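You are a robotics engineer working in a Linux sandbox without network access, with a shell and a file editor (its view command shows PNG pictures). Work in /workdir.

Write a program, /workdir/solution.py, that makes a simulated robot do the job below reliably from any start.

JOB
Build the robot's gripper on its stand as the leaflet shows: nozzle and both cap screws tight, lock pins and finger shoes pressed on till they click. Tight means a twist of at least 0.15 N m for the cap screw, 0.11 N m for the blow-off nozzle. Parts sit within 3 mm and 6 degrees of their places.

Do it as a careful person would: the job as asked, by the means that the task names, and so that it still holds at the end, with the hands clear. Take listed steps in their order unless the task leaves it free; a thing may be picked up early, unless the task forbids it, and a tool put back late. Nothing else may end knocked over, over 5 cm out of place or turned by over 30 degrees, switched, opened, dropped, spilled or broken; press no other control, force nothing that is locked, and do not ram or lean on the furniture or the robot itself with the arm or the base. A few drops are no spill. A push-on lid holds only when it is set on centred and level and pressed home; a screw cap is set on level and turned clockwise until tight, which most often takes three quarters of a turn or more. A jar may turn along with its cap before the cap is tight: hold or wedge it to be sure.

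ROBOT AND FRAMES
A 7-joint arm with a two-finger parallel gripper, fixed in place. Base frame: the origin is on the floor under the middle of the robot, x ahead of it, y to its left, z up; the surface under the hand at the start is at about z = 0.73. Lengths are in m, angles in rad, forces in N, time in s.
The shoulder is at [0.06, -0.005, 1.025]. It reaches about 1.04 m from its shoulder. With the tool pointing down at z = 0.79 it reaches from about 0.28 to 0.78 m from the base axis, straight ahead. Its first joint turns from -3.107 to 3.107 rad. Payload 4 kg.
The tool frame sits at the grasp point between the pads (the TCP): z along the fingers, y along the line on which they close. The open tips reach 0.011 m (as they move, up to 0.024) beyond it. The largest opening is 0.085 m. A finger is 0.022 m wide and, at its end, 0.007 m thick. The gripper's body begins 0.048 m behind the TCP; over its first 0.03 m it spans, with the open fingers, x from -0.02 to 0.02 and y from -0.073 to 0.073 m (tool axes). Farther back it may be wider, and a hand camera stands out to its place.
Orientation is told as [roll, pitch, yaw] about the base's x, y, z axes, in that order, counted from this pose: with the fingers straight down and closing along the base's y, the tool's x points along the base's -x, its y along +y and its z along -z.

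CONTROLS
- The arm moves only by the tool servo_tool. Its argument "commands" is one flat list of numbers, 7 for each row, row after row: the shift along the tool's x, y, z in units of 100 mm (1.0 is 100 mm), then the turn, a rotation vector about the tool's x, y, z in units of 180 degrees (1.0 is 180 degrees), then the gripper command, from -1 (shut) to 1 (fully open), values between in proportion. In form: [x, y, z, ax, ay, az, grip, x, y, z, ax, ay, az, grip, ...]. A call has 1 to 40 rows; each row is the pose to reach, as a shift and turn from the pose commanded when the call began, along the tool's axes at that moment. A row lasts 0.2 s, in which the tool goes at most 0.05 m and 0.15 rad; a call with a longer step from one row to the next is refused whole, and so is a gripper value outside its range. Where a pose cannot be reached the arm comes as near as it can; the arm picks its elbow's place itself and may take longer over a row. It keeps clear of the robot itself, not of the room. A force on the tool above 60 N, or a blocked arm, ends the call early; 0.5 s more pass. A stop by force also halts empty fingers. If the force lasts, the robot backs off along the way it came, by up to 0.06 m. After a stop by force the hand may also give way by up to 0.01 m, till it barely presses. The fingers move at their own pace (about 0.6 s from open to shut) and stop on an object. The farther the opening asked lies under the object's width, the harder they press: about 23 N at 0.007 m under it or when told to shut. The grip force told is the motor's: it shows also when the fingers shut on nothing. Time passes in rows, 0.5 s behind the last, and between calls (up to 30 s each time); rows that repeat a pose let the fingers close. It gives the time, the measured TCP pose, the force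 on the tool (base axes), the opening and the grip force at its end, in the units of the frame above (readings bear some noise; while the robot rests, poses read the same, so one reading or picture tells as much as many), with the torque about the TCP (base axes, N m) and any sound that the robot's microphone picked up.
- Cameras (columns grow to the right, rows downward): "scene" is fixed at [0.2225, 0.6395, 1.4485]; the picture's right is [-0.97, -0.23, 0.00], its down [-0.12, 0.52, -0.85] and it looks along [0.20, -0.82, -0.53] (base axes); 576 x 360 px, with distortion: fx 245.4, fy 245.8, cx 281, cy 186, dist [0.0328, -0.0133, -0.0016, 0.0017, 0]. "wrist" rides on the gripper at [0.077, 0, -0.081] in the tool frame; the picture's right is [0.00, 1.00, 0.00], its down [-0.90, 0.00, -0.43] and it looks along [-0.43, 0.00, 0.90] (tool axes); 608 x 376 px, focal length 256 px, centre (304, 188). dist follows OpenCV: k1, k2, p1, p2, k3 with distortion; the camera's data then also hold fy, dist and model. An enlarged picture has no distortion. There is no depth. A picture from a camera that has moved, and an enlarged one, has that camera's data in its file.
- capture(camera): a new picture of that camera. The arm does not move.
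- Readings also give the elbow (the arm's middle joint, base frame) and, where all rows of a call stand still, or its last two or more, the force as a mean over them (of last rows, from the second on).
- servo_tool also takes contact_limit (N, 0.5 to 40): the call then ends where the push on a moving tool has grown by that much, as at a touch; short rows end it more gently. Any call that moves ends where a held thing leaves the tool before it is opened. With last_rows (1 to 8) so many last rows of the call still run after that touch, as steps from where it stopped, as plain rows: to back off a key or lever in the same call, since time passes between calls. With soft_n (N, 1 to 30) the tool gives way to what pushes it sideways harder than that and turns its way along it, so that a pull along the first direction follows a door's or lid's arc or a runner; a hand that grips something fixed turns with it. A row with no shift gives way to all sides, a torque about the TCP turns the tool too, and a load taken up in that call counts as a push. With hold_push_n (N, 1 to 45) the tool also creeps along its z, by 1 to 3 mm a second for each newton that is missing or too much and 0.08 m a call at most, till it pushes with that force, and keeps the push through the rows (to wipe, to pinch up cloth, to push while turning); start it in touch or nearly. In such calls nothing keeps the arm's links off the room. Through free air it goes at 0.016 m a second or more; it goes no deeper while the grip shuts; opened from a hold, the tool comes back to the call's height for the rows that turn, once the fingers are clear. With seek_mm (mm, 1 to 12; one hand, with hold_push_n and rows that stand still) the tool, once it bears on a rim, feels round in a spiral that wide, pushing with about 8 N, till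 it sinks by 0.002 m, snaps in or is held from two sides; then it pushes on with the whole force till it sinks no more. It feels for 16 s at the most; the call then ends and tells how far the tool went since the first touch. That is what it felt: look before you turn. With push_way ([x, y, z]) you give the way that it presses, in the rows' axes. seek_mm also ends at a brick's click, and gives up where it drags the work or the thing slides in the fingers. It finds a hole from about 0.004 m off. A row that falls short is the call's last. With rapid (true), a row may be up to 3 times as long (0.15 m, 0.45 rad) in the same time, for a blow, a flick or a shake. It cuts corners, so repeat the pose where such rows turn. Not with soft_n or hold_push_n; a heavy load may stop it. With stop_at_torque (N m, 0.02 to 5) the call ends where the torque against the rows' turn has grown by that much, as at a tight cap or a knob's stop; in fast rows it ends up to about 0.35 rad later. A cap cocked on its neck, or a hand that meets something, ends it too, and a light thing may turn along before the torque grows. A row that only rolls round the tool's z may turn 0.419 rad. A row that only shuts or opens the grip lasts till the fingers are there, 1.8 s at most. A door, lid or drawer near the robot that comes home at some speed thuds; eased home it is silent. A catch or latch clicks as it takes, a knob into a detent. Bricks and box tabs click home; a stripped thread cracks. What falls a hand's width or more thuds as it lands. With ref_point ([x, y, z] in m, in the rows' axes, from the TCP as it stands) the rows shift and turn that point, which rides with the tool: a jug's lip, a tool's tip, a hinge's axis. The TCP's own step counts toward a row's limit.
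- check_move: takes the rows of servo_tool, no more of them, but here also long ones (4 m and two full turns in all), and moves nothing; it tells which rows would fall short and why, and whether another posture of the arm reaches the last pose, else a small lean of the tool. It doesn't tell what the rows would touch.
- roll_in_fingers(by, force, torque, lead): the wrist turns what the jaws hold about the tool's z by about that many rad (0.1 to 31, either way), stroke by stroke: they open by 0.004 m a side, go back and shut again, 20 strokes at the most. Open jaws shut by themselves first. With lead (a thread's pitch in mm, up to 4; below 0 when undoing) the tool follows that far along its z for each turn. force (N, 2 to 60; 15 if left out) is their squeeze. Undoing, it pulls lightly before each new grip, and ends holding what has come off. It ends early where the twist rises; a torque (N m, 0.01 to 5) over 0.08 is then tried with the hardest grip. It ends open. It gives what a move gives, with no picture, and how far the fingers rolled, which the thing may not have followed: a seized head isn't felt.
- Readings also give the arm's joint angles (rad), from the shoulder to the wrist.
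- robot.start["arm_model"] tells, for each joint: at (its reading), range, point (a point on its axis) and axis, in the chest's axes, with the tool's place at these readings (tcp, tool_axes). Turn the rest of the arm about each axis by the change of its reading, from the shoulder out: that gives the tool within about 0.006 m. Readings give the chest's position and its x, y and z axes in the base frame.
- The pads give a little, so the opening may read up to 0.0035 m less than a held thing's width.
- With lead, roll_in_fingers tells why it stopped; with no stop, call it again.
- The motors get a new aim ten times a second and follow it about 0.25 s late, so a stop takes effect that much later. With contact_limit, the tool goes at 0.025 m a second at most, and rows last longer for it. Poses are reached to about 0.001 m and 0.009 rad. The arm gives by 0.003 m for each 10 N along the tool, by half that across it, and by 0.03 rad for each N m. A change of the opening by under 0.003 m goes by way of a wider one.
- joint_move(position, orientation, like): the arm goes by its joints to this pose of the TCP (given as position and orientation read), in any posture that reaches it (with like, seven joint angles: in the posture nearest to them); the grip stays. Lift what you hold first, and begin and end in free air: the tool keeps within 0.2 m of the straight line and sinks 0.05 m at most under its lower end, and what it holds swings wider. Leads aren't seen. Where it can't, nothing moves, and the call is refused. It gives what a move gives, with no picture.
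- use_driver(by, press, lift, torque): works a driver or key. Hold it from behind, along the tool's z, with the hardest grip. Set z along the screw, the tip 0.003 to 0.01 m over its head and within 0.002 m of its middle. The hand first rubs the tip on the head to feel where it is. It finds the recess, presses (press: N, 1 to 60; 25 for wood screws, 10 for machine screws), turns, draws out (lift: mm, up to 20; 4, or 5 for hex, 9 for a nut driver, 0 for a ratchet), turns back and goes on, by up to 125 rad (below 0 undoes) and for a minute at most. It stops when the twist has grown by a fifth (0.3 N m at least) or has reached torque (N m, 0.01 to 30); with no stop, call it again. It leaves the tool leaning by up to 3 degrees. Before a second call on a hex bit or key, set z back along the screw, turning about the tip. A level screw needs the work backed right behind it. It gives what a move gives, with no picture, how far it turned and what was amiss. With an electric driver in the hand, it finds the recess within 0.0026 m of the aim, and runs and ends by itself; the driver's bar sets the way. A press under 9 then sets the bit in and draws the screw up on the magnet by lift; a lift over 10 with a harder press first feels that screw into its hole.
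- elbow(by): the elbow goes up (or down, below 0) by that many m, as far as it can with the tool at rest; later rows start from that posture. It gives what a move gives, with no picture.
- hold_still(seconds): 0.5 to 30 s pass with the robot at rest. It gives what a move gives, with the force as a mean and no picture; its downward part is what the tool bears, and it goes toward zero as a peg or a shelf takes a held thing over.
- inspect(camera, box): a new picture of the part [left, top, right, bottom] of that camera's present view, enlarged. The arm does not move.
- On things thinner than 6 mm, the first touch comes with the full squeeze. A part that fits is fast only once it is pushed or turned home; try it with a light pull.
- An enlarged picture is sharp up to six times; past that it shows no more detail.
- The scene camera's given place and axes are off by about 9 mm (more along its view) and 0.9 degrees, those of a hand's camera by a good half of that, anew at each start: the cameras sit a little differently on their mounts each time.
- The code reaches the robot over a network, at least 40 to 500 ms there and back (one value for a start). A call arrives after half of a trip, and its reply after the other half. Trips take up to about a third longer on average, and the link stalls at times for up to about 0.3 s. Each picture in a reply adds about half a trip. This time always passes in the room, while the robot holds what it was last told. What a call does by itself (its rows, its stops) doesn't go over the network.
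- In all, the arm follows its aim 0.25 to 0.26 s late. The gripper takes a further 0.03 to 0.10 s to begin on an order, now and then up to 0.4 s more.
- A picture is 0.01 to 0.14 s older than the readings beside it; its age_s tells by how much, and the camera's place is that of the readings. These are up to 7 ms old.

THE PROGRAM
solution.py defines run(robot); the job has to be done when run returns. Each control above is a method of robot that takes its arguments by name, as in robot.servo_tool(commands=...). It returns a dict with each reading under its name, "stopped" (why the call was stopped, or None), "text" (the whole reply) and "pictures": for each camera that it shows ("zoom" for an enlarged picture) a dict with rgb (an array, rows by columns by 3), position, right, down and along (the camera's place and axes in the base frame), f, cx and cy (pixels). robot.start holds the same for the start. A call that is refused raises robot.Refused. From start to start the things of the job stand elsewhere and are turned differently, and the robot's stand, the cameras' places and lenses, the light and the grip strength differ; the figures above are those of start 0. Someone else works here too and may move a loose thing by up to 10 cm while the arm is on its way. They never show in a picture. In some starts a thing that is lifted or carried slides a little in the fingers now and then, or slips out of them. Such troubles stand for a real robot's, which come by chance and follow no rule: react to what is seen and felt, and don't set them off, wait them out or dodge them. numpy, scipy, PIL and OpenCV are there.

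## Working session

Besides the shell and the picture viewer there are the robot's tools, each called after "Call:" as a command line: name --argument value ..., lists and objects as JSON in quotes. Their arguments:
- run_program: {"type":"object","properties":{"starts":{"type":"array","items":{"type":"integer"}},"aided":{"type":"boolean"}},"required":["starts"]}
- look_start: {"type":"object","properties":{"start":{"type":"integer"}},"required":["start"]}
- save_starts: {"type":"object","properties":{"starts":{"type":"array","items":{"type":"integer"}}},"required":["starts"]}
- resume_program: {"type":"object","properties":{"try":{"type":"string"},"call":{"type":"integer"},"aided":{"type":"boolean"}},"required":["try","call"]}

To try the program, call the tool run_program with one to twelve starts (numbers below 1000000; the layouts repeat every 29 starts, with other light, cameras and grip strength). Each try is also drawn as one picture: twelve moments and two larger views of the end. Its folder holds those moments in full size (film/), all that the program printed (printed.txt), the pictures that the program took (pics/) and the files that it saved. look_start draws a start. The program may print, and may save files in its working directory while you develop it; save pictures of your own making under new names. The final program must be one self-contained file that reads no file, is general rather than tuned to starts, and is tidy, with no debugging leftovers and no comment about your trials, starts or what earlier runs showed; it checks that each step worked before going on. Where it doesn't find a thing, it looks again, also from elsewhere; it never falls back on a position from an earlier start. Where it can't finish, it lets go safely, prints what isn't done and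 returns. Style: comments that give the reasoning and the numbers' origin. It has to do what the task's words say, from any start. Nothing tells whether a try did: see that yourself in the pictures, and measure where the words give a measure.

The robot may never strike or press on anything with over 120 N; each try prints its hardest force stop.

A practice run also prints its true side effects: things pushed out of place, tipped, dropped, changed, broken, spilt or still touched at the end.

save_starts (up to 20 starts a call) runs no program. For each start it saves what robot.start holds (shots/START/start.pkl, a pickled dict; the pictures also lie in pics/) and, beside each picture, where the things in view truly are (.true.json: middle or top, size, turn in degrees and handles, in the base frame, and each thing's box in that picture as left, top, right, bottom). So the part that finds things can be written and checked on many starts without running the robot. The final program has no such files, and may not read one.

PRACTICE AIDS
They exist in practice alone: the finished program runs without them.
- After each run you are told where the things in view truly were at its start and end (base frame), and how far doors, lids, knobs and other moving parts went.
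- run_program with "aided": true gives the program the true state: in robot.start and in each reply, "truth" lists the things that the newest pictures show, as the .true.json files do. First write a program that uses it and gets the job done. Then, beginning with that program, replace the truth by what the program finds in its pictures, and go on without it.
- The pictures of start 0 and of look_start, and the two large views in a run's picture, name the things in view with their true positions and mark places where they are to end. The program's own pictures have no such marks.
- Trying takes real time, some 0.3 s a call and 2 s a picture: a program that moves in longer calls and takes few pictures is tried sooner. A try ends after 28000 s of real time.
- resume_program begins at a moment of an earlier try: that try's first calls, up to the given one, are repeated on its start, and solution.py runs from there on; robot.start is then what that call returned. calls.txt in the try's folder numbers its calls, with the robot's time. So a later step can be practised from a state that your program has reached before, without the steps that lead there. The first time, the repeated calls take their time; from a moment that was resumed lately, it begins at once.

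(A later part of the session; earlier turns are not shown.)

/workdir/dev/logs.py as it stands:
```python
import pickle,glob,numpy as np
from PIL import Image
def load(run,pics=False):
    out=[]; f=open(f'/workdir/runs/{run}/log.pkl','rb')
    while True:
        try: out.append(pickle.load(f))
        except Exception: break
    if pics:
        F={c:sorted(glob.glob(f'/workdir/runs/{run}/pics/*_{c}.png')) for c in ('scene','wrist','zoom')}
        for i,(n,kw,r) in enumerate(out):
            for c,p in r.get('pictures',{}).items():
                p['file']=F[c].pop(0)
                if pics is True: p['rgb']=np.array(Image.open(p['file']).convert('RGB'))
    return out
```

```bash
cd /workdir; cat src/d_vision.py
```

```text
# ---------------------------------------------------------------- seeing

# A colour is (a, b, light): the logs of red / green, blue / green and the brightness. Pictures are
# first scaled till the bench mat has its usual RGB, which cancels the camera's cast and exposure.
# Then grey has a = b = 0 and the mat has light = 0.
MAT_RGB = np.array([92, 112, 91], np.float32)
# Per material: two ends of the line of its hues, its range of light and its usual light.
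LOOKS = np.array([
    (-0.21, -0.23, -0.15, -0.15, -0.9, 0.2, 0.0),     # MAT
    (-0.09, -0.03, -0.03, 0.02, -0.6, 0.2, -0.1),     # SLATE
    (0.03, -0.16, 0.02, -0.05, -0.3, 0.9, 0.5),       # CREAM
    (0.03, -0.14, 0.00, 0.00, -0.9, 0.9, 0.5),        # PAPER
    (-0.04, -0.03, 0.02, 0.05, -4.0, -0.3, -0.8),     # BLACK
    (-0.03, -0.03, 0.02, 0.02, 0.3, 2.0, 0.6),        # BRIGHT
    (-0.17, -0.17, 0.00, 0.02, -1.6, 0.6, -0.5),      # MIRROR
    (-0.17, -0.17, 0.00, 0.02, -1.6, 0.3, -0.45),     # DIM
    (-0.17, -0.17, 0.00, 0.02, -4.0, 0.0, -0.9),      # HOLE
    (-0.19, 0.20, -0.60, 0.55, -1.2, 0.4, 0.0),       # BLUE
    (0.25, -0.09, 1.25, -0.22, -1.2, 0.4, 0.0),       # RED
    (0.30, -0.27, 0.72, -0.90, -0.9, 0.5, 0.0),       # ORANGE
    (0.08, -0.40, 0.18, -1.50, -0.9, 0.7, 0.0),       # YELLOW
    (0.10, -0.30, 0.33, -1.30, -0.9, 0.7, 0.0),       # BRASS
    (-0.42, -0.34, -1.10, -0.64, -1.0, 0.4, 0.0)])    # GREEN


def misfit(colours, material):
    """From 0 (looks like the material) to 1 (not at all); material may differ pixel by pixel."""
    look = LOOKS[material]
    start, line = look[..., :2], look[..., 2:4] - look[..., :2]
    hue, light = colours[..., :2], colours[..., 2]
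    along = np.clip(((hue - start) * line).sum(-1) / (line ** 2).sum(-1), 0, 1)
    nearest = start + along[..., None] * line
    leeway = 0.05 + 0.14 * np.linalg.norm(nearest, axis=-1) + 0.12 * np.maximum(-light - 0.5, 0)
    off = ((hue - nearest) ** 2).sum(-1) / leeway ** 2
    off += ((light - np.clip(light, look[..., 4], look[..., 5])) / 0.22) ** 2
    floor = np.where((material >= MIRROR) & (material <= HOLE), 0.25, 0.0)      # these fit too much
    return floor + (1 - floor) * (1 - np.exp(-off))


def tones(colours):
    """Colours with the saturation squashed, so that a thing's lit and shaded sides read alike."""
    hue = colours[..., :2]
    return np.concatenate([hue / np.sqrt((hue ** 2).sum(-1, keepdims=True) + 0.09), 0.7 * colours[..., 2:]], -1)


def contrasts():
    """For each two materials the step in tones to be expected between them; zero where none is sure."""
    usual = tones(np.c_[(LOOKS[:, :2] + LOOKS[:, 2:4]) / 2, LOOKS[:, 6]])
    table = np.zeros((HAND + 1, HAND + 1, 3))
    for a, b in itertools.permutations(range(len(LOOKS)), 2):
        step = usual[a] - usual[b]
        if HOLE in (a, b):
            step = step * (0, 0, 1) * (not {a, b} & {MAT, BLACK, MIRROR, DIM})
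        elif max(a, b) >= BLUE:
            step = step * (1, 1, BLACK in (a, b))
        elif MIRROR in (a, b):
            step = step * (BRIGHT in (a, b))
        elif DIM in (a, b):
            step = step * (0, 0, 1) * (not {a, b} & {SLATE, BLACK})
        table[a, b] = step * (np.linalg.norm(step) > 0.25)
    return table


CONTRAST = contrasts()


class Camera:
    """What all wrist pictures share: the error of the mount and the colour of the mat."""

    MOUNT = frame((0, 1, 0), (-0.4303, 0, 0.9027), (76.9, 0, -81.5))

    def __init__(self, rgb):
        self.error = np.eye(4)
        pixels = rgb[::4, ::4].reshape(-1, 3).astype(np.float32)
        green = (pixels[:, 1] > 1.07 * pixels[:, 0]) & (pixels[:, 1] > 1.11 * pixels[:, 2])
        self.gain = MAT_RGB / np.median(pixels[green if green.any() else ~green], axis=0)


class View:
    """One picture of the wrist camera."""

    def __init__(self, picture, camera, opening):
        self.rgb, self.f, self.camera = picture["rgb"], picture["f"], camera
        self.centre = np.array([picture["cx"], picture["cy"]]) - 0.5
        self.size = np.array(self.rgb.shape[1::-1])
        self.given = frame(picture["right"], picture["along"], np.array(picture["position"]) * 1000)
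        self.hand = Thing(hand_shape(round(opening), round(opening)), self.given @ inv(camera.MOUNT))
        self.exposure = 0.0
        sample = self.colour_of(self.rgb[::6, ::6])
        mat = np.linalg.norm(sample[..., :2] - self.colour_of(MAT_RGB / camera.gain)[:2], axis=-1) < 0.05
        if mat.mean() > 0.25:
            self.exposure = float(np.clip(np.percentile(sample[mat, 2], 60), -0.3, 0.3))

    @property
    def pose(self):
        return self.given @ self.camera.error

    def colour_of(self, rgb):
        scaled = np.minimum(rgb * self.camera.gain, 255 * self.camera.gain.min())       # burnt-out white stays white
        red, green, blue = np.moveaxis(np.log(scaled + 8), -1, 0)                       # 8 calms the grain in black
        light = (red + green + blue) / 3 - np.log(MAT_RGB + 8).mean() - self.exposure
        return np.stack([red - green, blue - green, light], -1)

    def colours(self, pixels, blur=1):
        rgb = cv2.blur(self.rgb, (blur, blur)) if blur > 1 else self.rgb
        return self.colour_of(cv2.remap(rgb, pixels.astype(np.float32), None, cv2.INTER_LINEAR,
                                        borderMode=cv2.BORDER_REPLICATE))

    def pixels(self, points):
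        local = carry(inv(self.pose), points)
        return self.centre + self.f * local[..., :2] / np.maximum(local[..., 2:], 1.0)

    def rays(self, pixels):
        flat = (np.asarray(pixels, float) - self.centre) / self.f
        return unit(np.concatenate([flat, np.ones_like(flat[..., :1])], -1)) @ self.pose[:3, :3].T

    def within(self, pixels, margin=0.0):
        return ((pixels >= margin) & (pixels <= self.size - 1 - margin)).all(-1)

    def grain(self, point):
        """The size of a pixel at the point."""
        return max(carry(inv(self.pose), point)[2], 1.0) / self.f

    def shows(self, thing):
        """Whether a good part of the thing is in the picture."""
        return bool(self.within(self.pixels(thing.middle), -0.3 * thing.shape.radius / self.grain(thing.middle)))


class Outline:
    """The edges of a thing that should be seen in a view, and the search for them."""

    def __init__(self, thing, view, others):
        self.thing, self.view, self.grain = thing, view, view.grain(thing.middle)
        eye, scene = view.pose[:3, 3], [thing, view.hand, *others]
        flanks = thing.shape.flanks(carry(inv(thing.pose), eye))
        points, ways = (np.vstack(pair) for pair in zip(thing.shape.edges, flanks))
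        world = carry(thing.pose, points)
        pixels, far = view.pixels(world), np.linalg.norm(world - eye, axis=1)
        along = view.pixels(carry(thing.pose, points + ways)) - pixels
        keep = view.within(pixels, 3) & (np.linalg.norm(along, axis=1) * self.grain > 0.15)
        keep[keep] = cast(scene, eye, unit(world[keep] - eye))[0] > far[keep] - 0.4
        points, pixels, far, normals = points[keep], pixels[keep], far[keep], unit(along[keep])[:, ::-1] * (1, -1)
        aside = normals * max(1.5, 0.7 / self.grain)
        length, material, owner = (x.reshape(2, -1) for x in
                                   cast(scene, eye, view.rays(np.vstack([pixels + aside, pixels - aside]))))
        steps = CONTRAST[material[0], material[1]]
        keep = steps.any(1) & (owner == 0).any(0) & ((owner == 0) | (length > far - 3)).all(0)
        self.points, self.normals, self.steps = points[keep], normals[keep], steps[keep]
        self.pair = (material.min(0) * HAND + material.max(0))[keep]
        self.outward = np.sign(material[0] - material[1])[keep]

    def search(self, reach):
        """How far (mm) along its normal each edge is found, and how strong it is (1: as expected)."""
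        stride = max(1.0, reach / self.grain / 8)
        offsets = np.arange(-2 - (n := max(2, round(reach / self.grain / stride))), n + 3) * stride
        pixels = self.view.pixels(carry(self.thing.pose, self.points))
        profile = tones(self.view.colours(pixels[:, None] + self.normals[:, None] * offsets[:, None]))
        signal = (profile * self.steps[:, None]).sum(2) / (self.steps ** 2).sum(1)[:, None]
        rise = (signal[:, 4:] + 2 * signal[:, 3:-1] - 2 * signal[:, 1:-3] - signal[:, :-4]) / 3
        offsets, each = offsets[2:-2], np.arange(len(rise))
        peaks = np.where((rise[:, 1:-1] >= rise[:, 2:]) & (rise[:, 1:-1] >= rise[:, :-2]), rise[:, 1:-1], 0)
        best = 1 + (np.minimum(peaks, 0.8) * np.exp(-(offsets[1:-1] / offsets[-1]) ** 2)).argmax(1)
        before, top, after = (rise[each, best + k] for k in (-1, 0, 1))
        fine = np.clip((after - before) / np.maximum(2 * (2 * top - after - before), 1e-6), -0.5, 0.5)
        return (offsets[best] + fine * stride) * self.grain, peaks[each, best - 1]

    def agreement(self):
        """The share of the edges that is found where it should be."""
        leeway = max(0.6, 1.2 * self.grain)
        offset, strength = self.search(2 * leeway)
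        return float(np.mean(np.clip(strength / 0.35, 0, 1) * np.exp(-0.5 * (offset / leeway) ** 2)))


def fit(thing, views, others, reach, leeway=(20, 20, 0.2, 0.002, 0.002, 1), axes=np.eye(3), calibrate=False):
    """Moves the thing till its edges lie on those in the views; returns the share that does.

    reach (mm) is how far off it may be. leeway tells how freely it shifts along and turns about
    the axes; the default is that of a thing at rest on a known surface. With calibrate, the error
    of the camera's mount is found as well.
    """
    spread = np.r_[leeway, (6, 6, 6, 0.012, 0.012, 0.012) if calibrate else ()]
    moved, outlines = np.zeros(len(spread)), []
    for round_, reach in enumerate(np.geomspace(max(reach, 1.0), 0.8, 3 + int(2 * np.log(max(reach, 1.0))))):
        if round_ % 2 == 0:
            outlines = [o for o in (Outline(thing, v, others) for v in views if v.shows(thing)) if len(o.points) > 5]
        if not outlines:
            return 0.0
        # Blur and bevels move all edges between two materials alike; each such pair gets its own unknown.
        pairs = np.unique(np.concatenate([o.pair for o in outlines]))
        rows, errors, weights, scales = [], [], [], []
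        for o in outlines:
            offset, strength = o.search(reach)
            world, C = carry(thing.pose, o.points), o.view.pose
            local = carry(inv(C), world)
            normal = np.c_[o.normals, -(o.normals * local[:, :2]).sum(1) / local[:, 2]]
            normal *= o.view.f * o.grain / local[:, 2:]
            way = normal @ C[:3, :3].T
            mount = [-normal, np.cross(normal, local)] if calibrate else []
            rows.append(np.hstack([way @ axes, np.cross(world - thing.middle, way) @ axes, *mount,
                                   (o.pair[:, None] == pairs) * o.outward[:, None]]))
            errors.append(offset)
            sigma = max(0.15, 0.6 * o.grain)
            weights.append(np.clip(strength / 0.5, 0, 1) ** 2 * min(1, 30 / len(offset)) / sigma ** 2)
            scales.append(np.full(len(offset), max(reach / 3, sigma)))
        J, error, weight, scale = np.vstack(rows), *map(np.concatenate, (errors, weights, scales))
        prior = np.r_[spread, np.full(len(pairs), 0.25)] ** -2
        step = np.zeros(J.shape[1])
        for widen in (3, 1.5, 1, 1):
            w = weight / (1 + ((error - J @ step) / scale / widen) ** 2) ** 2
            step = np.linalg.solve(J.T @ (J * w[:, None]) + np.diag(prior),
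                                   J.T @ (w * error) - prior * np.r_[moved, np.zeros(len(pairs))])
        moved += step[:len(moved)]
        middle = thing.middle
        thing.pose = shift(*middle + axes @ step[:3]) @ turn(*axes @ step[3:6]) @ shift(*-middle) @ thing.pose
        if calibrate:
            camera = views[0].camera
            camera.error = camera.error @ shift(*step[6:9]) @ turn(*step[9:12])
    return float(np.average([o.agreement() for o in outlines], weights=[len(o.points) for o in outlines]))


class Patch:
    """A coarse cut-out of a view round a point, to try how well a shape would explain it."""

    def __init__(self, view, point, shape, others, span=0.0):
        self.eye, self.shape = view.pose[:3, 3], shape
        grain = max(shape.radius / 16, view.grain(point))
        self.half, self.slack = int(shape.radius / grain) + 3, int(span / grain)
        steps = np.arange(-self.half - self.slack, self.half + self.slack + 1) * grain
        across = frame(view.pose[:3, 0], point - self.eye, point)
        points = carry(across, np.dstack([*np.meshgrid(steps, steps), np.zeros((len(steps),) * 2)]))
        self.rays, pixels = unit(points - self.eye), view.pixels(points)
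        colours = view.colours(pixels, int(grain / view.grain(point)) | 1)
        self.length, material, _ = (x.reshape(pixels.shape[:2]) for x in
                                    cast([view.hand, *others], self.eye, self.rays.reshape(-1, 3)))
        self.seen = view.within(pixels) & (material != HAND)
        self.unexplained = misfit(colours, np.where(self.seen, material, MAT)) * self.seen
        materials = {*shape.solids[:, 7].astype(int), *shape.marks[:, 4].astype(int)}
        materials = materials - {STEEL} | {BRIGHT, MIRROR, DIM} if STEEL in materials else materials
        self.gains = {m: np.maximum(self.unexplained - misfit(colours, m), 0 if m in (MIRROR, DIM) else -1) * self.seen
                      for m in materials}

    def match(self, pose):
        """The pose shifted level to where it explains most, and how much that is (1: all of the shape)."""
        thing, size = Thing(self.shape, pose), 2 * self.half + 1
        window = np.s_[self.slack:self.slack + size, self.slack:self.slack + size]
        length, material, _ = (x.reshape(size, size) for x in cast([thing], self.eye, self.rays[window].reshape(-1, 3)))
        inside = np.isfinite(length) & ((length < self.length[window]) | (self.slack > 0))
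        # What is left unexplained right beside the shape speaks against it.
        border = cv2.dilate(inside.astype(np.uint8), np.ones((5, 5), np.uint8)) > inside
        layers = [(gain, inside & (material == m)) for m, gain in self.gains.items()]
        score = sum(cv2.matchTemplate(image.astype(np.float32), mask.astype(np.float32), cv2.TM_CCORR)
                    for image, mask in layers + [(-0.4 * self.unexplained, border)])
        row, column = np.unravel_index(score.argmax(), score.shape)
        ray = self.rays[row + self.half, column + self.half]
        middle = self.eye + ray * (thing.middle[2] - self.eye[2]) / ray[2]
        telling = inside & self.seen[window] & (material != MIRROR) & (material != DIM)
        return shift(*middle - thing.middle) @ pose, score.max(), int(telling.sum())


def explains(thing, views, others):
    """How much better the views are understood with the thing than without: 1 is as much as can be."""
    gain = area = 0.0
    for view in views:
        _, score, pixels = Patch(view, thing.middle, thing.shape, others).match(thing.pose)
        gain, area = gain + score, area + pixels
    return gain / max(area, 20)


def belief(thing, views, others, reach, **options):
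    """Fits the thing and tells how surely it is there, by its edges and by its colours."""
    edges = fit(thing, views, others, reach, **options)
    return edges * float(np.clip(explains(thing, [v for v in views if v.shows(thing)], others) / 0.4, 0, 1))


def blobs(view, material, things, smallest, largest):
    """Rays to the middles of the stains of a material that the things do not account for."""
    rgb = cv2.resize(view.rgb, None, fx=0.5, fy=0.5, interpolation=cv2.INTER_AREA)
    colours = view.colour_of(rgb)
    wrong = misfit(colours, material)
    rows, columns = np.nonzero(wrong < 0.5)
    expected = cast([view.hand, *things], view.pose[:3, 3], view.rays(2 * np.c_[columns, rows] + 0.5))[1]
    better = misfit(colours[rows, columns], np.minimum(expected, GREEN)) - wrong[rows, columns] > 0.35
    mask = np.zeros(wrong.shape, np.uint8)
    mask[rows, columns] = better & (expected != HAND) & (expected != PAPER)
    mask = cv2.morphologyEx(mask, cv2.MORPH_OPEN, np.ones((2, 2), np.uint8))
    _, _, stats, centres = cv2.connectedComponentsWithStats(cv2.dilate(mask, np.ones((3, 3), np.uint8)))
    found = []
    for (left, top, width, height, area), centre in zip(stats[1:], centres[1:]):
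        ray = view.rays(2 * centre + 0.5)
        if ray[2] < -0.4:
            area = area * (2 * view.grain(view.pose[:3, 3] + ray * (BENCH - view.pose[2, 3]) / ray[2])) ** 2
            cut = min(left, top) == 0 or left + width == mask.shape[1] or top + height == mask.shape[0]
            if smallest < area < largest:
                found.append((ray, area, cut))
    return found


SURE, LIKELY = 0.5, 0.2         # beliefs: true finds mostly score over 0.6, look-alikes under 0.3
LYING, UPSIDE_DOWN = turn(y=PI / 2), turn(x=PI)
# Per shape: the material that gives it away, the middle and area of that material's stain, and
# the ways in which it can lie besides standing.
SIGNS = {
    STAND: (BRIGHT, (0, 0, 40), 5000, []),
    TRAY: (CREAM, (0, 0, 28), 28000, []),
    HOLDER: (CREAM, (0, 0, 30), 2400, []),
    KEY: (GREEN, (0, 0, 116), 1500, []),
    PLATE: (BLUE, (16, 0, 10), 10000, []),
    BODY: (BLACK, (0, -10, 35), 2500, [turn(x=-PI / 2)]),
    FINGER: (BRIGHT, (0, 0, 20), 600, [turn(x=PI / 2), turn(x=-PI / 2), turn(y=-PI / 2), turn(y=2.1)]),
    NOZZLE: (BRASS, (0, 0, 45), 600, [LYING]),
    SHOE: (ORANGE, (0, 0, 10), 450, [LYING, turn(x=PI / 2)]),
    SENSOR: (YELLOW, (0, 0, 32), 250, [turn(y=1.62), UPSIDE_DOWN]),
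    PIN: (RED, (0, 0, 27), 270, [LYING, UPSIDE_DOWN]),
    SCREW: (BLACK, (0, 0, 20), 150, [turn(y=1.39), UPSIDE_DOWN]),
    DOWEL: (BRIGHT, (0, 0, 25), 100, [LYING])}


def at_rest(shape, rest):
    """The pose of the shape, turned like this, on a surface at height 0."""
    return shift(z=-carry(rest, shape.skin)[:, 2].min()) @ rest


def guesses(shape, view, ray, things):
    """Poses that would put a stain of the shape on this ray, the likeliest first."""
    _, stain, _, rests = SIGNS[shape]
    eye, starts = view.pose[:3, 3], []
    for rest in [at_rest(shape, rest) for rest in (np.eye(4), *rests)]:
        lowered, heights = eye - carry(rest, stain)[2] * UP, [BENCH]
        for floor in (t for t in things if t.shape in (STAND, TRAY, PLATE, HOLDER)):
            length = cast([floor], lowered, ray[None])[0][0]
            heights += [lowered[2] + ray[2] * length] if np.isfinite(length) else []
            if floor.shape is TRAY and shape.name in TRAY_HOLES and rest[2, 2] > 0.9:
                if floor.distance(eye + ray[None] * (BENCH + 28 - lowered[2]) / ray[2])[0] < 25:
                    heights.append(BENCH + 28 - TRAY_HOLES[shape.name][2])
        starts += [shift(z=height) @ rest for height in heights]
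    ranked = []
    for start in starts:
        point = eye + ray * (carry(start, shape.middle)[2] - eye[2]) / ray[2]
        patch = Patch(view, point, shape, things, span=max(8, 0.6 * shape.radius))
        yaws = [0] if shape.spins and abs(start[2, 2]) > 0.9 else np.arange(0, 2 * PI, PI / 12)
        poses = [turn(z=yaw) @ start for yaw in yaws]
        matches = [patch.match(shift(*point - carry(pose, shape.middle)) @ pose)[:2] for pose in poses]
        ranked += sorted(matches, key=lambda match: -match[1])[:2 if rests else 4]
    best = max(score for _, score in ranked)
    ranked.sort(key=lambda match: -match[1] * (1.5 if match[0][2, 2] > 0.9 else 1))
    return [pose for pose, score in ranked[:6] if score > 0.45 * best > 0]


def best_views(thing, views, count=4):
    return sorted((v for v in views if v.within(v.pixels(thing.middle), 8)), key=lambda v: v.grain(thing.middle))[:count]


def search(shape, views, things, wanted, allowed=lambda point: True):
    """Likely things of this shape that the views show besides the known ones, the surest first."""
    material, _, area, _ = SIGNS[shape]
    seeds = [(cut, -min(size, area) * ray[2] ** 2, view, ray) for view in views
             for ray, size, cut in blobs(view, material, things, area / 5, area * 5)]
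    found, tried = [], []
    for _, _, view, ray in sorted(seeds, key=lambda seed: seed[:2]):
        sure = [thing for thing in found if thing.belief > SURE]
        if len(sure) >= wanted or len(tried) >= 24:
            break
        eye = view.pose[:3, 3]
        spot = eye + ray * (BENCH + shape.middle[2] - eye[2]) / ray[2]
        if (not allowed(spot) or sum(np.linalg.norm(spot - old) < shape.radius for old in tried) > 1
                or any(np.linalg.norm(np.cross(t.middle - eye, ray)) < 0.8 * shape.radius for t in sure)):
            continue
        tried.append(spot)
        for pose in guesses(shape, view, ray, things + sure):
            thing = Thing(shape, pose)
            thing.belief = belief(thing, best_views(thing, views), things + sure, 3 + shape.radius / 8,
                                  leeway=(20, 20, 4, 0.002, 0.002, 1)) * (1.0 if thing.upright else 0.75)
            rivals = [f for f in found if np.linalg.norm(f.middle - thing.middle) < 0.9 * shape.radius]
            if thing.belief > max([LIKELY] + [rival.belief for rival in rivals]):
                found = [f for f in found if f not in rivals] + [thing]
    return sorted(found, key=lambda f: -f.belief)


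def find_leaflet(views, stand, things):
    """The leaflet, which leans back by 27 degrees somewhere behind the stand; views[0] is a wide one."""
    leaflet = Thing(LEAFLET, stand.pose @ shift(y=200) @ turn(x=-0.468))
    for span in (200, 60):
        patch, middle = Patch(views[0], leaflet.middle, LEAFLET, things, span), leaflet.middle
        leaflet.pose = max((patch.match(shift(*middle) @ turn(z=yaw) @ shift(*-middle) @ leaflet.pose)
                            for yaw in np.linspace(-1, 1, 9) * span / 500), key=lambda match: match[1])[0]
    leaflet.belief = fit(leaflet, views, things, 25, leeway=(40, 40, 0.2, 0.002, 0.002, 1))
    return leaflet
```

```bash
cd /workdir; cat src/e_plan.py; cat dev/p1.py; cat dev/common.py
```

```text
# ---------------------------------------------------------------- planning

HOVER = 45.0        # the empty hand comes to a grip straight along its fingers from this far
LEANS = np.radians([0] + [s * a for a in (8, 15, 22, 30, 38, 45, 52, 58, 65, 72, 90, 118, 152) for s in (1, -1)])
# Per part: the middle of the faces to grip, how far the tips go past it, how far the pads may
# sit to one side, and the part's width along its y and, if it can be gripped so, along its x.
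HOLDS = {PLATE: ((15.5, 0, 8.5), 5.5, 28, [54]), BODY: ((0, 0, 33), 5.5, 14, [44]),
         FINGER: ((-13, 0, 34), 8, 7, [24, 12]), SHOE: ((0, 0, 11), 6, 7, [24, 16]),
         KEY: ((0, 0, 114), 12, 7, [18, 72]), DOWEL: ((0, 0, 21), 5, 7, [10]), SCREW: ((0, 0, 22), 3.5, 7, [13]),
         NOZZLE: ((0, 0, 54), 9, 7, [20]), SENSOR: ((0, 0, 34), 7, 7, [14]), PIN: ((0, 0, 28), 5, 7, [16])}


def clearance(mover, things, enough=30.0):
    """The least distance from a moving thing to the bench and to the things, up to enough."""
    corners = carry(mover.pose, mover.shape.corners)
    least = min(enough, corners[:, 2].min() - BENCH)
    rough = [mover.distance(t.middle[None])[0] - t.shape.radius for t in things]
    for index in np.argsort(rough):
        if rough[index] < least and least > 0:
            thing = things[index]
            least = min(least, thing.distance(corners).min(), mover.distance(thing.skin()).min())
    return least


@functools.lru_cache(None)
class Grips:
    """The ways to hold a shape, as poses of the tool in the shape's frame."""

    def __init__(self, shape):
        self.centre, depth, play, widths = HOLDS[shape]
        ways = [(0, widths[0])] if shape.spins else [(k * PI / 2 + half, width) for k, width in enumerate(widths)
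                                                     for half in (0, PI)]
        table = np.array([(*way, *rest) for way in ways for rest in
                          itertools.product(LEANS, (0, 0.55, -0.55, 1, -1), (0, -1.5, -3, 3))
                          if depth + rest[2] >= 2])
        self.poses = np.array([shift(*self.centre) @ turn(z=yaw) @ turn(y=lean + PI)
                               @ shift(aside * play, 0, depth + deeper - tip_reach(width))
                               for yaw, width, lean, aside, deeper in table])
        _, self.width, lean, aside, deeper = table.T
        self.straight = lean == 0
        self.centred = self.straight & (aside == 0)
        self.cost = 0.3 * ~self.straight + 0.5 * abs(aside) + 0.2 * abs(deeper) + 0.2 * (self.width != widths[0])
        self.corners = np.array([carry(pose, hand_shape(width, width + 6).corners)
                                 for pose, width in zip(self.poses, self.width)], np.float32)


class Station:
    """A pose at which a part can rest, with the cost of each way to hold it there.

    depth is how far the part slides in to get there. The costs leave out the things round about
    till confirm has looked at them.
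    """

    def __init__(self, shape, pose, depth, things, allowed=True, spins=None):
        self.shape, self.pose, self.depth, self.things, self.grips = shape, pose, depth, things, Grips(shape)
        spins = spins or (24 if shape.spins else 2 if shape is SHOE else 1)         # turns that change nothing
        self.poses = np.array([pose @ turn(z=2 * PI * k / spins) for k in range(spins)])
        self.way = pose[:3, 2] if pose[2, 2] > 0.6 else UP                          # the way out
        tools = self.poses[:, None] @ self.grips.poses
        lowest = np.array([(self.grips.corners @ P[2, :3].astype(np.float32)).min(1) + P[2, 3] for P in self.poses])
        tilt, roll = np.arccos(np.clip(-tools[..., 2, 2], -1, 1)), abs(tools[..., 2, 1])
        self.cost = (strain(tools) + strain(tools @ shift(z=-HOVER)) + strain(shift(*self.way * (depth + 20)) @ tools)) / 3
        self.cost += tilt ** 2 + 4 * roll
        self.cost[(lowest < BENCH + 1) | (tilt > 1.3) | (roll > 0.3) | np.logical_not(allowed)] = np.inf
        self.openings = {}

    def choice(self, grip):
        """The part's and the tool's pose, and the opening to come and go with."""
        spin = self.cost[:, grip].argmin()
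        return self.poses[spin], self.poses[spin] @ self.grips.poses[grip], self.openings.get((spin, grip))

    def confirm(self, grip):
        """Settles the cost of a grip among the things; tells whether it was settled before."""
        width, settled = self.grips.width[grip], True
        while np.isfinite(self.cost[:, grip].min()) and self.choice(grip)[2] is None:
            settled, spin, (pose, tool, _) = False, self.cost[:, grip].argmin(), self.choice(grip)
            if clearance(Thing(hand_shape(width + 1, width + 12), tool), [Thing(self.shape, pose)]) < 0.2:
                self.cost[spin, grip] = np.inf
                continue
            # Wide open fingers forgive a poor aim, narrow ones fit into tight places.
            prices = []
            for opening, price in ((width + 12, 0.0), (width + 6, 0.4)):
                room = 4.0
                for back in (0, 14, 30, HOVER):
                    if room >= 1:
                        room = clearance(Thing(hand_shape(width, opening), tool @ shift(z=-back)), self.things, room)
                prices.append((price + 0.3 * (4 - room) if room >= 1 else np.inf, opening))
                if prices[0][0] <= 0.4:
                    break
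            price, self.openings[spin, grip] = min(prices)
            self.cost[spin, grip] += price
        return settled


def route(stations, goals=1):
    """The cheapest chain of (station, grip, next station) from the first station to one of the last goals, or None."""
    while goals:
        best = np.array([station.cost.min(0) for station in stations], np.float32)
        pairs = best[:, None] + (best + stations[0].grips.cost.astype(np.float32))
        length, before = dijkstra(pairs.min(2) + 4.0, indices=0, return_predecessors=True)     # 4 for each new grip
        hops, b = [], len(stations) - goals + length[-goals:].argmin()
        if not np.isfinite(length[b]):
            break
        while b:
            hops.insert(0, (stations[before[b]], pairs[before[b], b].argmin(), stations[b]))
            b = before[b]
        if all([station.confirm(grip) for a, grip, b in hops for station in (a, b)]):
            return hops
    return None


def free_spots(shape, stand, things):
    """Places on the bench before the stand, the roomiest and handiest first."""
    spots = carry(stand.pose, np.mgrid[-300:381:40, -230:-100:40, 0:1].reshape(3, -1).T)
    room = np.min([t.distance(spots + 10 * UP) for t in things], axis=0) - np.hypot(*(shape.high.max(0) - shape.middle)[:2])
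    price = np.maximum(90 - room, 0) + abs(np.linalg.norm((spots - SHOULDER)[:, :2], axis=1) - 500) / 4
    return [spots[k] for k in np.argsort(price) if room[k] > 15]


def parking(shape, stand, tray, things, lying=False):
    """Stations at which to set a part down for a while: the tray's holes for thin ones, else the bench."""
    name = SCREW.name if shape is KEY else shape.name
    if name in TRAY_HOLES and not lying:
        holes, _, depth = TRAY_HOLES[name]
        # A part that is half in its hole slides down the rest by itself; the key is led to the bottom.
        depth = depth if shape is KEY else min(depth, 9)
        poses = [tray.pose @ shift(x, y, 28 - depth) for x, y in holes]
        others = [t for t in things if t is not tray]
        poses = [pose for pose in poses if clearance(Thing(shape, shift(z=depth) @ pose), others) > 3]
    else:
        depth, rests = 0, [r for r in SIGNS[shape][3] if abs(r[2, 2]) < 0.3] if lying else [np.eye(4)]
        spots = free_spots(shape, stand, things)
        spots = spots[:1] + [s for s in spots if np.linalg.norm(s - spots[0]) > 150][:not lying]
        poses = [shift(*spot) @ at_rest(shape, rest @ shift(*-shape.middle)) for spot in spots for rest in rests]
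    yaws = [0] if shape.spins and not lying else np.arange(0, 2 * PI, PI / 4)
    middles = [carry(pose, shape.middle) for pose in poses]
    return [Station(shape, shift(*middle) @ turn(z=yaw) @ shift(*-middle) @ pose, depth, things)
            for pose, middle in zip(poses, middles) for yaw in yaws]


def resting(part, things):
    """The station at which a part rests now; its depth is how far the part must rise to come free."""
    way = part.pose[:3, 2] if part.pose[2, 2] > 0.6 else UP
    depth = next((d for d in range(0, 46, 3)
                  if clearance(Thing(part.shape, shift(*way * (d + 2)) @ part.pose), things, 1) >= 1), 45)
    return Station(part.shape, part.pose, depth, things)


def plan(start, goal, stand, tray):
    """The hops from start to goal, by way of parking places if need be. With no goal, any of these will do."""
    hops = route([start, goal]) if goal else None
    if not hops:
        upright = parking(start.shape, stand, tray, start.things)
        goals = [goal] if goal else upright
        hops = route([start, *upright * bool(goal), *goals], len(goals))
    if not hops:
        lying = parking(start.shape, stand, tray, start.things, lying=True)
        hops = route([start, *lying, *upright * bool(goal), *goals], len(goals))
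    return hops


def path(A, B, opening, held, things):
    """Poses that take the tool from A to B clear of the things, or None. held has its pose in the tool's frame."""
    movers = [Thing(hand_shape(round(opening), round(opening)), np.eye(4)), *([held] if held else [])]

    def room(T, enough):
        return min(clearance(Thing(m.shape, T @ m.pose), things, enough) for m in movers)

    def raised(T, height):
        lowest = min(carry(T @ m.pose, m.shape.corners)[:, 2].min() for m in movers)
        outward = unit((T[:3, 3] - SHOULDER) * (1, 1, 0))
        tries = (shift(*UP * max(BENCH + height - lowest, 0) + outward * k * s) @ T for k in range(0, 200, 15) for s in (-1, 1))
        return next((U for U in tries if np.isfinite(strain(U))), T)

    best, chosen = -np.inf, None
    ends = [(T, min(room(T, 20), 20)) for T in (A, B)]
    # A part that has not been seen yet is 85 mm tall at the most, so only short ways stay lower.
    for height in (0, 95, 140, 190, 240, 300)[gap(A, B)[0] > 70:]:
        up, over = raised(A, height), raised(B, height)
        poses = (straight(A, up, 35) + [up]) * (gap(A, up)[0] > 1) + swing(up, over) + (swing(over, B) if gap(over, B)[0] > 1 else [])
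        worst = np.inf
        for T in [T for P, Q in zip([A] + poses, poses) for T in straight(P, Q, 18)]:
            # The arm cuts corners, so 20 mm are wanted, less only near ends that have less.
            wanted = min(20, *(have + 0.15 * gap(end, T)[0] - 2 for end, have in ends))
            worst = min(worst, room(T, wanted + 1) - wanted, room(T, 1.0) * 100)
            if worst < best:
                break
        if worst > best:
            best, chosen = worst, poses
        if best >= 0:
            break
    return chosen if best > -10 else None


def view_poses(point, distance, lean, up):
    """Tool poses from which the camera sees the point above the fingers, the nearest to the wish first.

    lean is how far the line of sight goes sideways for each mm down; up is the way that the picture's top points.
    """
    outward = unit((point - SHOULDER) * (1, 1, 0))
    changes = itertools.product(np.arange(-0.5, 1.2, 0.1), np.arange(-0.9, 0.91, 0.3), (1, 0.85, 0.7, 1.3))
    for tilt, roll, share in sorted(changes, key=lambda c: abs(c[0]) + 0.5 * abs(c[1]) + 1.5 * abs(1 - c[2])):
        along = unit(np.tan(tilt) * outward + lean - UP)
        camera = frame(np.cross(along, up), along, point - along * max(distance * share, min(distance, 200)))
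        T = camera @ turn(z=roll) @ turn(x=-0.15) @ inv(Camera.MOUNT)
        if strain(T) < 0.6:
            yield T

"""offline planner test on all layouts, with true poses"""
from common import *
import json,time,pickle
def layout(s):
    T=[t for c in ('scene','wrist') for t in json.load(open(f'/workdir/shots/{s}/pics/000_{c}.true.json'))['things']]
    L=[(0,0,{'truth':T})]
    if s in STARTS: L=load(f'016_start{s}')
    return true_things(L)
def describe(hops): return 'NONE' if not hops else '>'.join(f"{np.degrees(angle_between(-a.choice(g)[1][:3,2],UP)):.0f}/{np.degrees(angle_between(-b.choice(g)[1][:3,2],UP)):.0f}" for a,g,b in hops)+f" c{sum(a.cost[:,g].min()+b.cost[:,g].min()+a.grips.cost[g] for a,g,b in hops):.1f}"
if __name__=='__main__':
  for s in [int(a) for a in sys.argv[1:]] or range(29):
    TH=layout(s); t0=time.time(); stand,tray=TH[:2]; o=''
    j=Job.__new__(Job); j.stand,j.tray,j.things,j.mounted=stand,tray,TH,{}
    j.loose=[t for t in TH if t.shape in PARTS]
    for t in j.loose:
        if t.tilt>30 and t.shape is not DOWEL: t.pose=turn(z=heading(t.pose))@SIGNS[t.shape][3][0] if t.tilt<150 else turn(z=heading(t.pose))@UPSIDE_DOWN; t.pose=shift(*t.centre-t.middle)@t.pose
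        elif t.tilt>30: t.pose=at_rest(DOWEL,LYING); t.pose=shift(t.centre[0],t.centre[1],730)@t.pose; t.late=True
        elif t.shape is not SHOE and t.shape is not NOZZLE and abs(t.pose[2,3]-730)<1.1: t.pose[2,3]=730
    def park(part):
        global o
        if getattr(part,'late',0): return
        others=j.others(part); h=plan(resting(part,others),None,stand,tray); o+=f' PARK {part.shape.name.split()[-1]} {describe(h)};'
        if h: part.pose=h[-1][2].pose
    j.park=park; j.clear()
    for name,shape,base,pose,depth in STEPS:
        pose=j.mounted[base].pose@pose
        if name=='nozzle':
            key=[t for t in TH if t.shape is KEY]
            if key:
                g=Grips(KEY); others=j.others(key[0]); goal=Station(KEY,shift(z=31)@j.mounted['left screw'].pose,0,others,g.centred&(g.width==18),12)
                h=plan(resting(key[0],others),goal,stand,tray)
                if not h or len(h)>1: o+=f' key {describe(h)};'
        c=[t for t in j.loose if t.shape is shape]
        if c:
            part=max(c,key=lambda t:t.upright); others=j.others(part); t1=time.time(); h=plan(resting(part,others),Station(shape,pose,depth,others,Grips(shape).straight),stand,tray)
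            d=describe(h)
            if not h or len(h)>1 or float(d.split('c')[-1])>1.5 or time.time()-t1>3: o+=f' {name} {d} {time.time()-t1:.0f}s;'
            j.loose.remove(part)
        else: part=Thing(shape,pose); j.things.append(part)
        part.pose=pose; j.mounted[name]=part
    print(s,o,f'({time.time()-t0:.0f}s)',flush=True)
import sys,glob,types,numpy as np
sys.path.insert(0,'/workdir/dev')
from logs import load
from PIL import Image
exec(compile(''.join(open(f).read() for f in sorted(glob.glob('/workdir/src/*.py'))),'/workdir/dev/_all.py','exec'),globals())
open('/workdir/dev/_all.py','w').write(''.join(open(f).read() for f in sorted(glob.glob('/workdir/src/*.py'))))
np.set_printoptions(suppress=True,precision=2,linewidth=170)
TS={'plate':(PLATE,(15.5,0,7)),'body':(BODY,(0,-10.5,26)),'finger':(FINGER,(0,0,28)),'pin':(PIN,(0,0,17.5)),'sensor':(SENSOR,(0,0,21.5)),'dowel':(DOWEL,(0,0,13)),'screw':(SCREW,(0,0,13)),'nozzle':(NOZZLE,(0,0,41.5)),'shoe':(SHOE,(0,0,9.5)),'key':(KEY,(0,0,62))}
STARTS=(6,7,8,9,20,21,22,23,24,25,27,28)
def true_things(L):
    o={}
    for n,k,r in L:
        for t in r.get('truth',[]): o[t['name'],tuple(t['centre'])]=t
    out=[]
    for t in o.values():
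        k=t['name'].split()[-1]; T=shift(*np.array(t['centre'])*1000)@turn(z=np.radians(t['yaw']))
        if k in TS: th=Thing(TS[k][0],T@shift(*-np.array(TS[k][1]))); th.tilt=t['tilt']; th.centre=T[:3,3]; out.append(th)
        if k=='nozzle': S=shift(T[0,3],T[1,3],730)@turn(z=np.radians(t['yaw']))@shift(173.8,-37.2)
        if k=='leaflet': th=Thing(LEAFLET,T@shift(0,-96.5,-133)@turn(x=-0.468)); th.tilt=0; th.centre=T[:3,3]; out.append(th)
    fx=[Thing(STAND,S),Thing(TRAY,S@shift(-240.3,-10.3)),Thing(HOLDER,S@shift(230.2,132.8))]
    for f in fx: f.tilt=0; f.centre=f.middle
    return fx+out
def save(ims,cols=2,f='/workdir/pics/a.png'):
    h=max(i.shape[0] for i in ims); w=max(i.shape[1] for i in ims)
    ims=[np.pad(i,((0,h-i.shape[0]+2),(0,w-i.shape[1]+2),(0,0))) for i in ims]; ims+=[ims[0]*0]*(-len(ims)%cols)
    Image.fromarray(np.vstack([np.hstack(ims[i:i+cols]) for i in range(0,len(ims),cols)])).save(f)
def tool_of(r):
    T=shift(*np.array(r['position'])*1000); T[:3,:3]=Rotation.from_euler('xyz',r['orientation']).as_matrix()@FINGERS_DOWN; return T
def views_of(L):
    cam=None; V=[]; last=L[0][2]
    for n,k,r in L[1:]:
        if 'position' in r: last=r
        for c,p in r.get('pictures',{}).items():
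            cam=cam or Camera(p['rgb']); V.append(View(p,cam,last['gripper_width']*1000))
    return cam,V
def draw(view,things,others=(),crop=None,zoom=1,found=True):
    im=cv2.resize(view.rgb,None,fx=zoom,fy=zoom,interpolation=cv2.INTER_CUBIC)
    for t in things:
        o=Outline(t,view,[x for x in list(others)+list(things) if x is not t])
        if len(o.points)==0: continue
        uv=view.pixels(carry(t.pose,o.points)); off,st=o.search(2*max(.6,1.2*o.grain))
        for p,a,b in zip(uv,off,st):
            ok=b>0.2 and abs(a)<max(.6,1.2*o.grain); q=np.round((p+.5)*zoom-.5).astype(int)
            cv2.circle(im,(int(q[0]),int(q[1])),1 if zoom>1 else 0,(255,0,255) if ok else (0,255,255),-1)
    if crop is not None:
        c=(view.pixels(crop[0])*zoom).astype(int); h=crop[1]; im=np.pad(im,((h,h),(h,h),(0,0))); c=np.clip(c,0,view.size*zoom); im=im[c[1]:c[1]+2*h,c[0]:c[0]+2*h]
    return im
```

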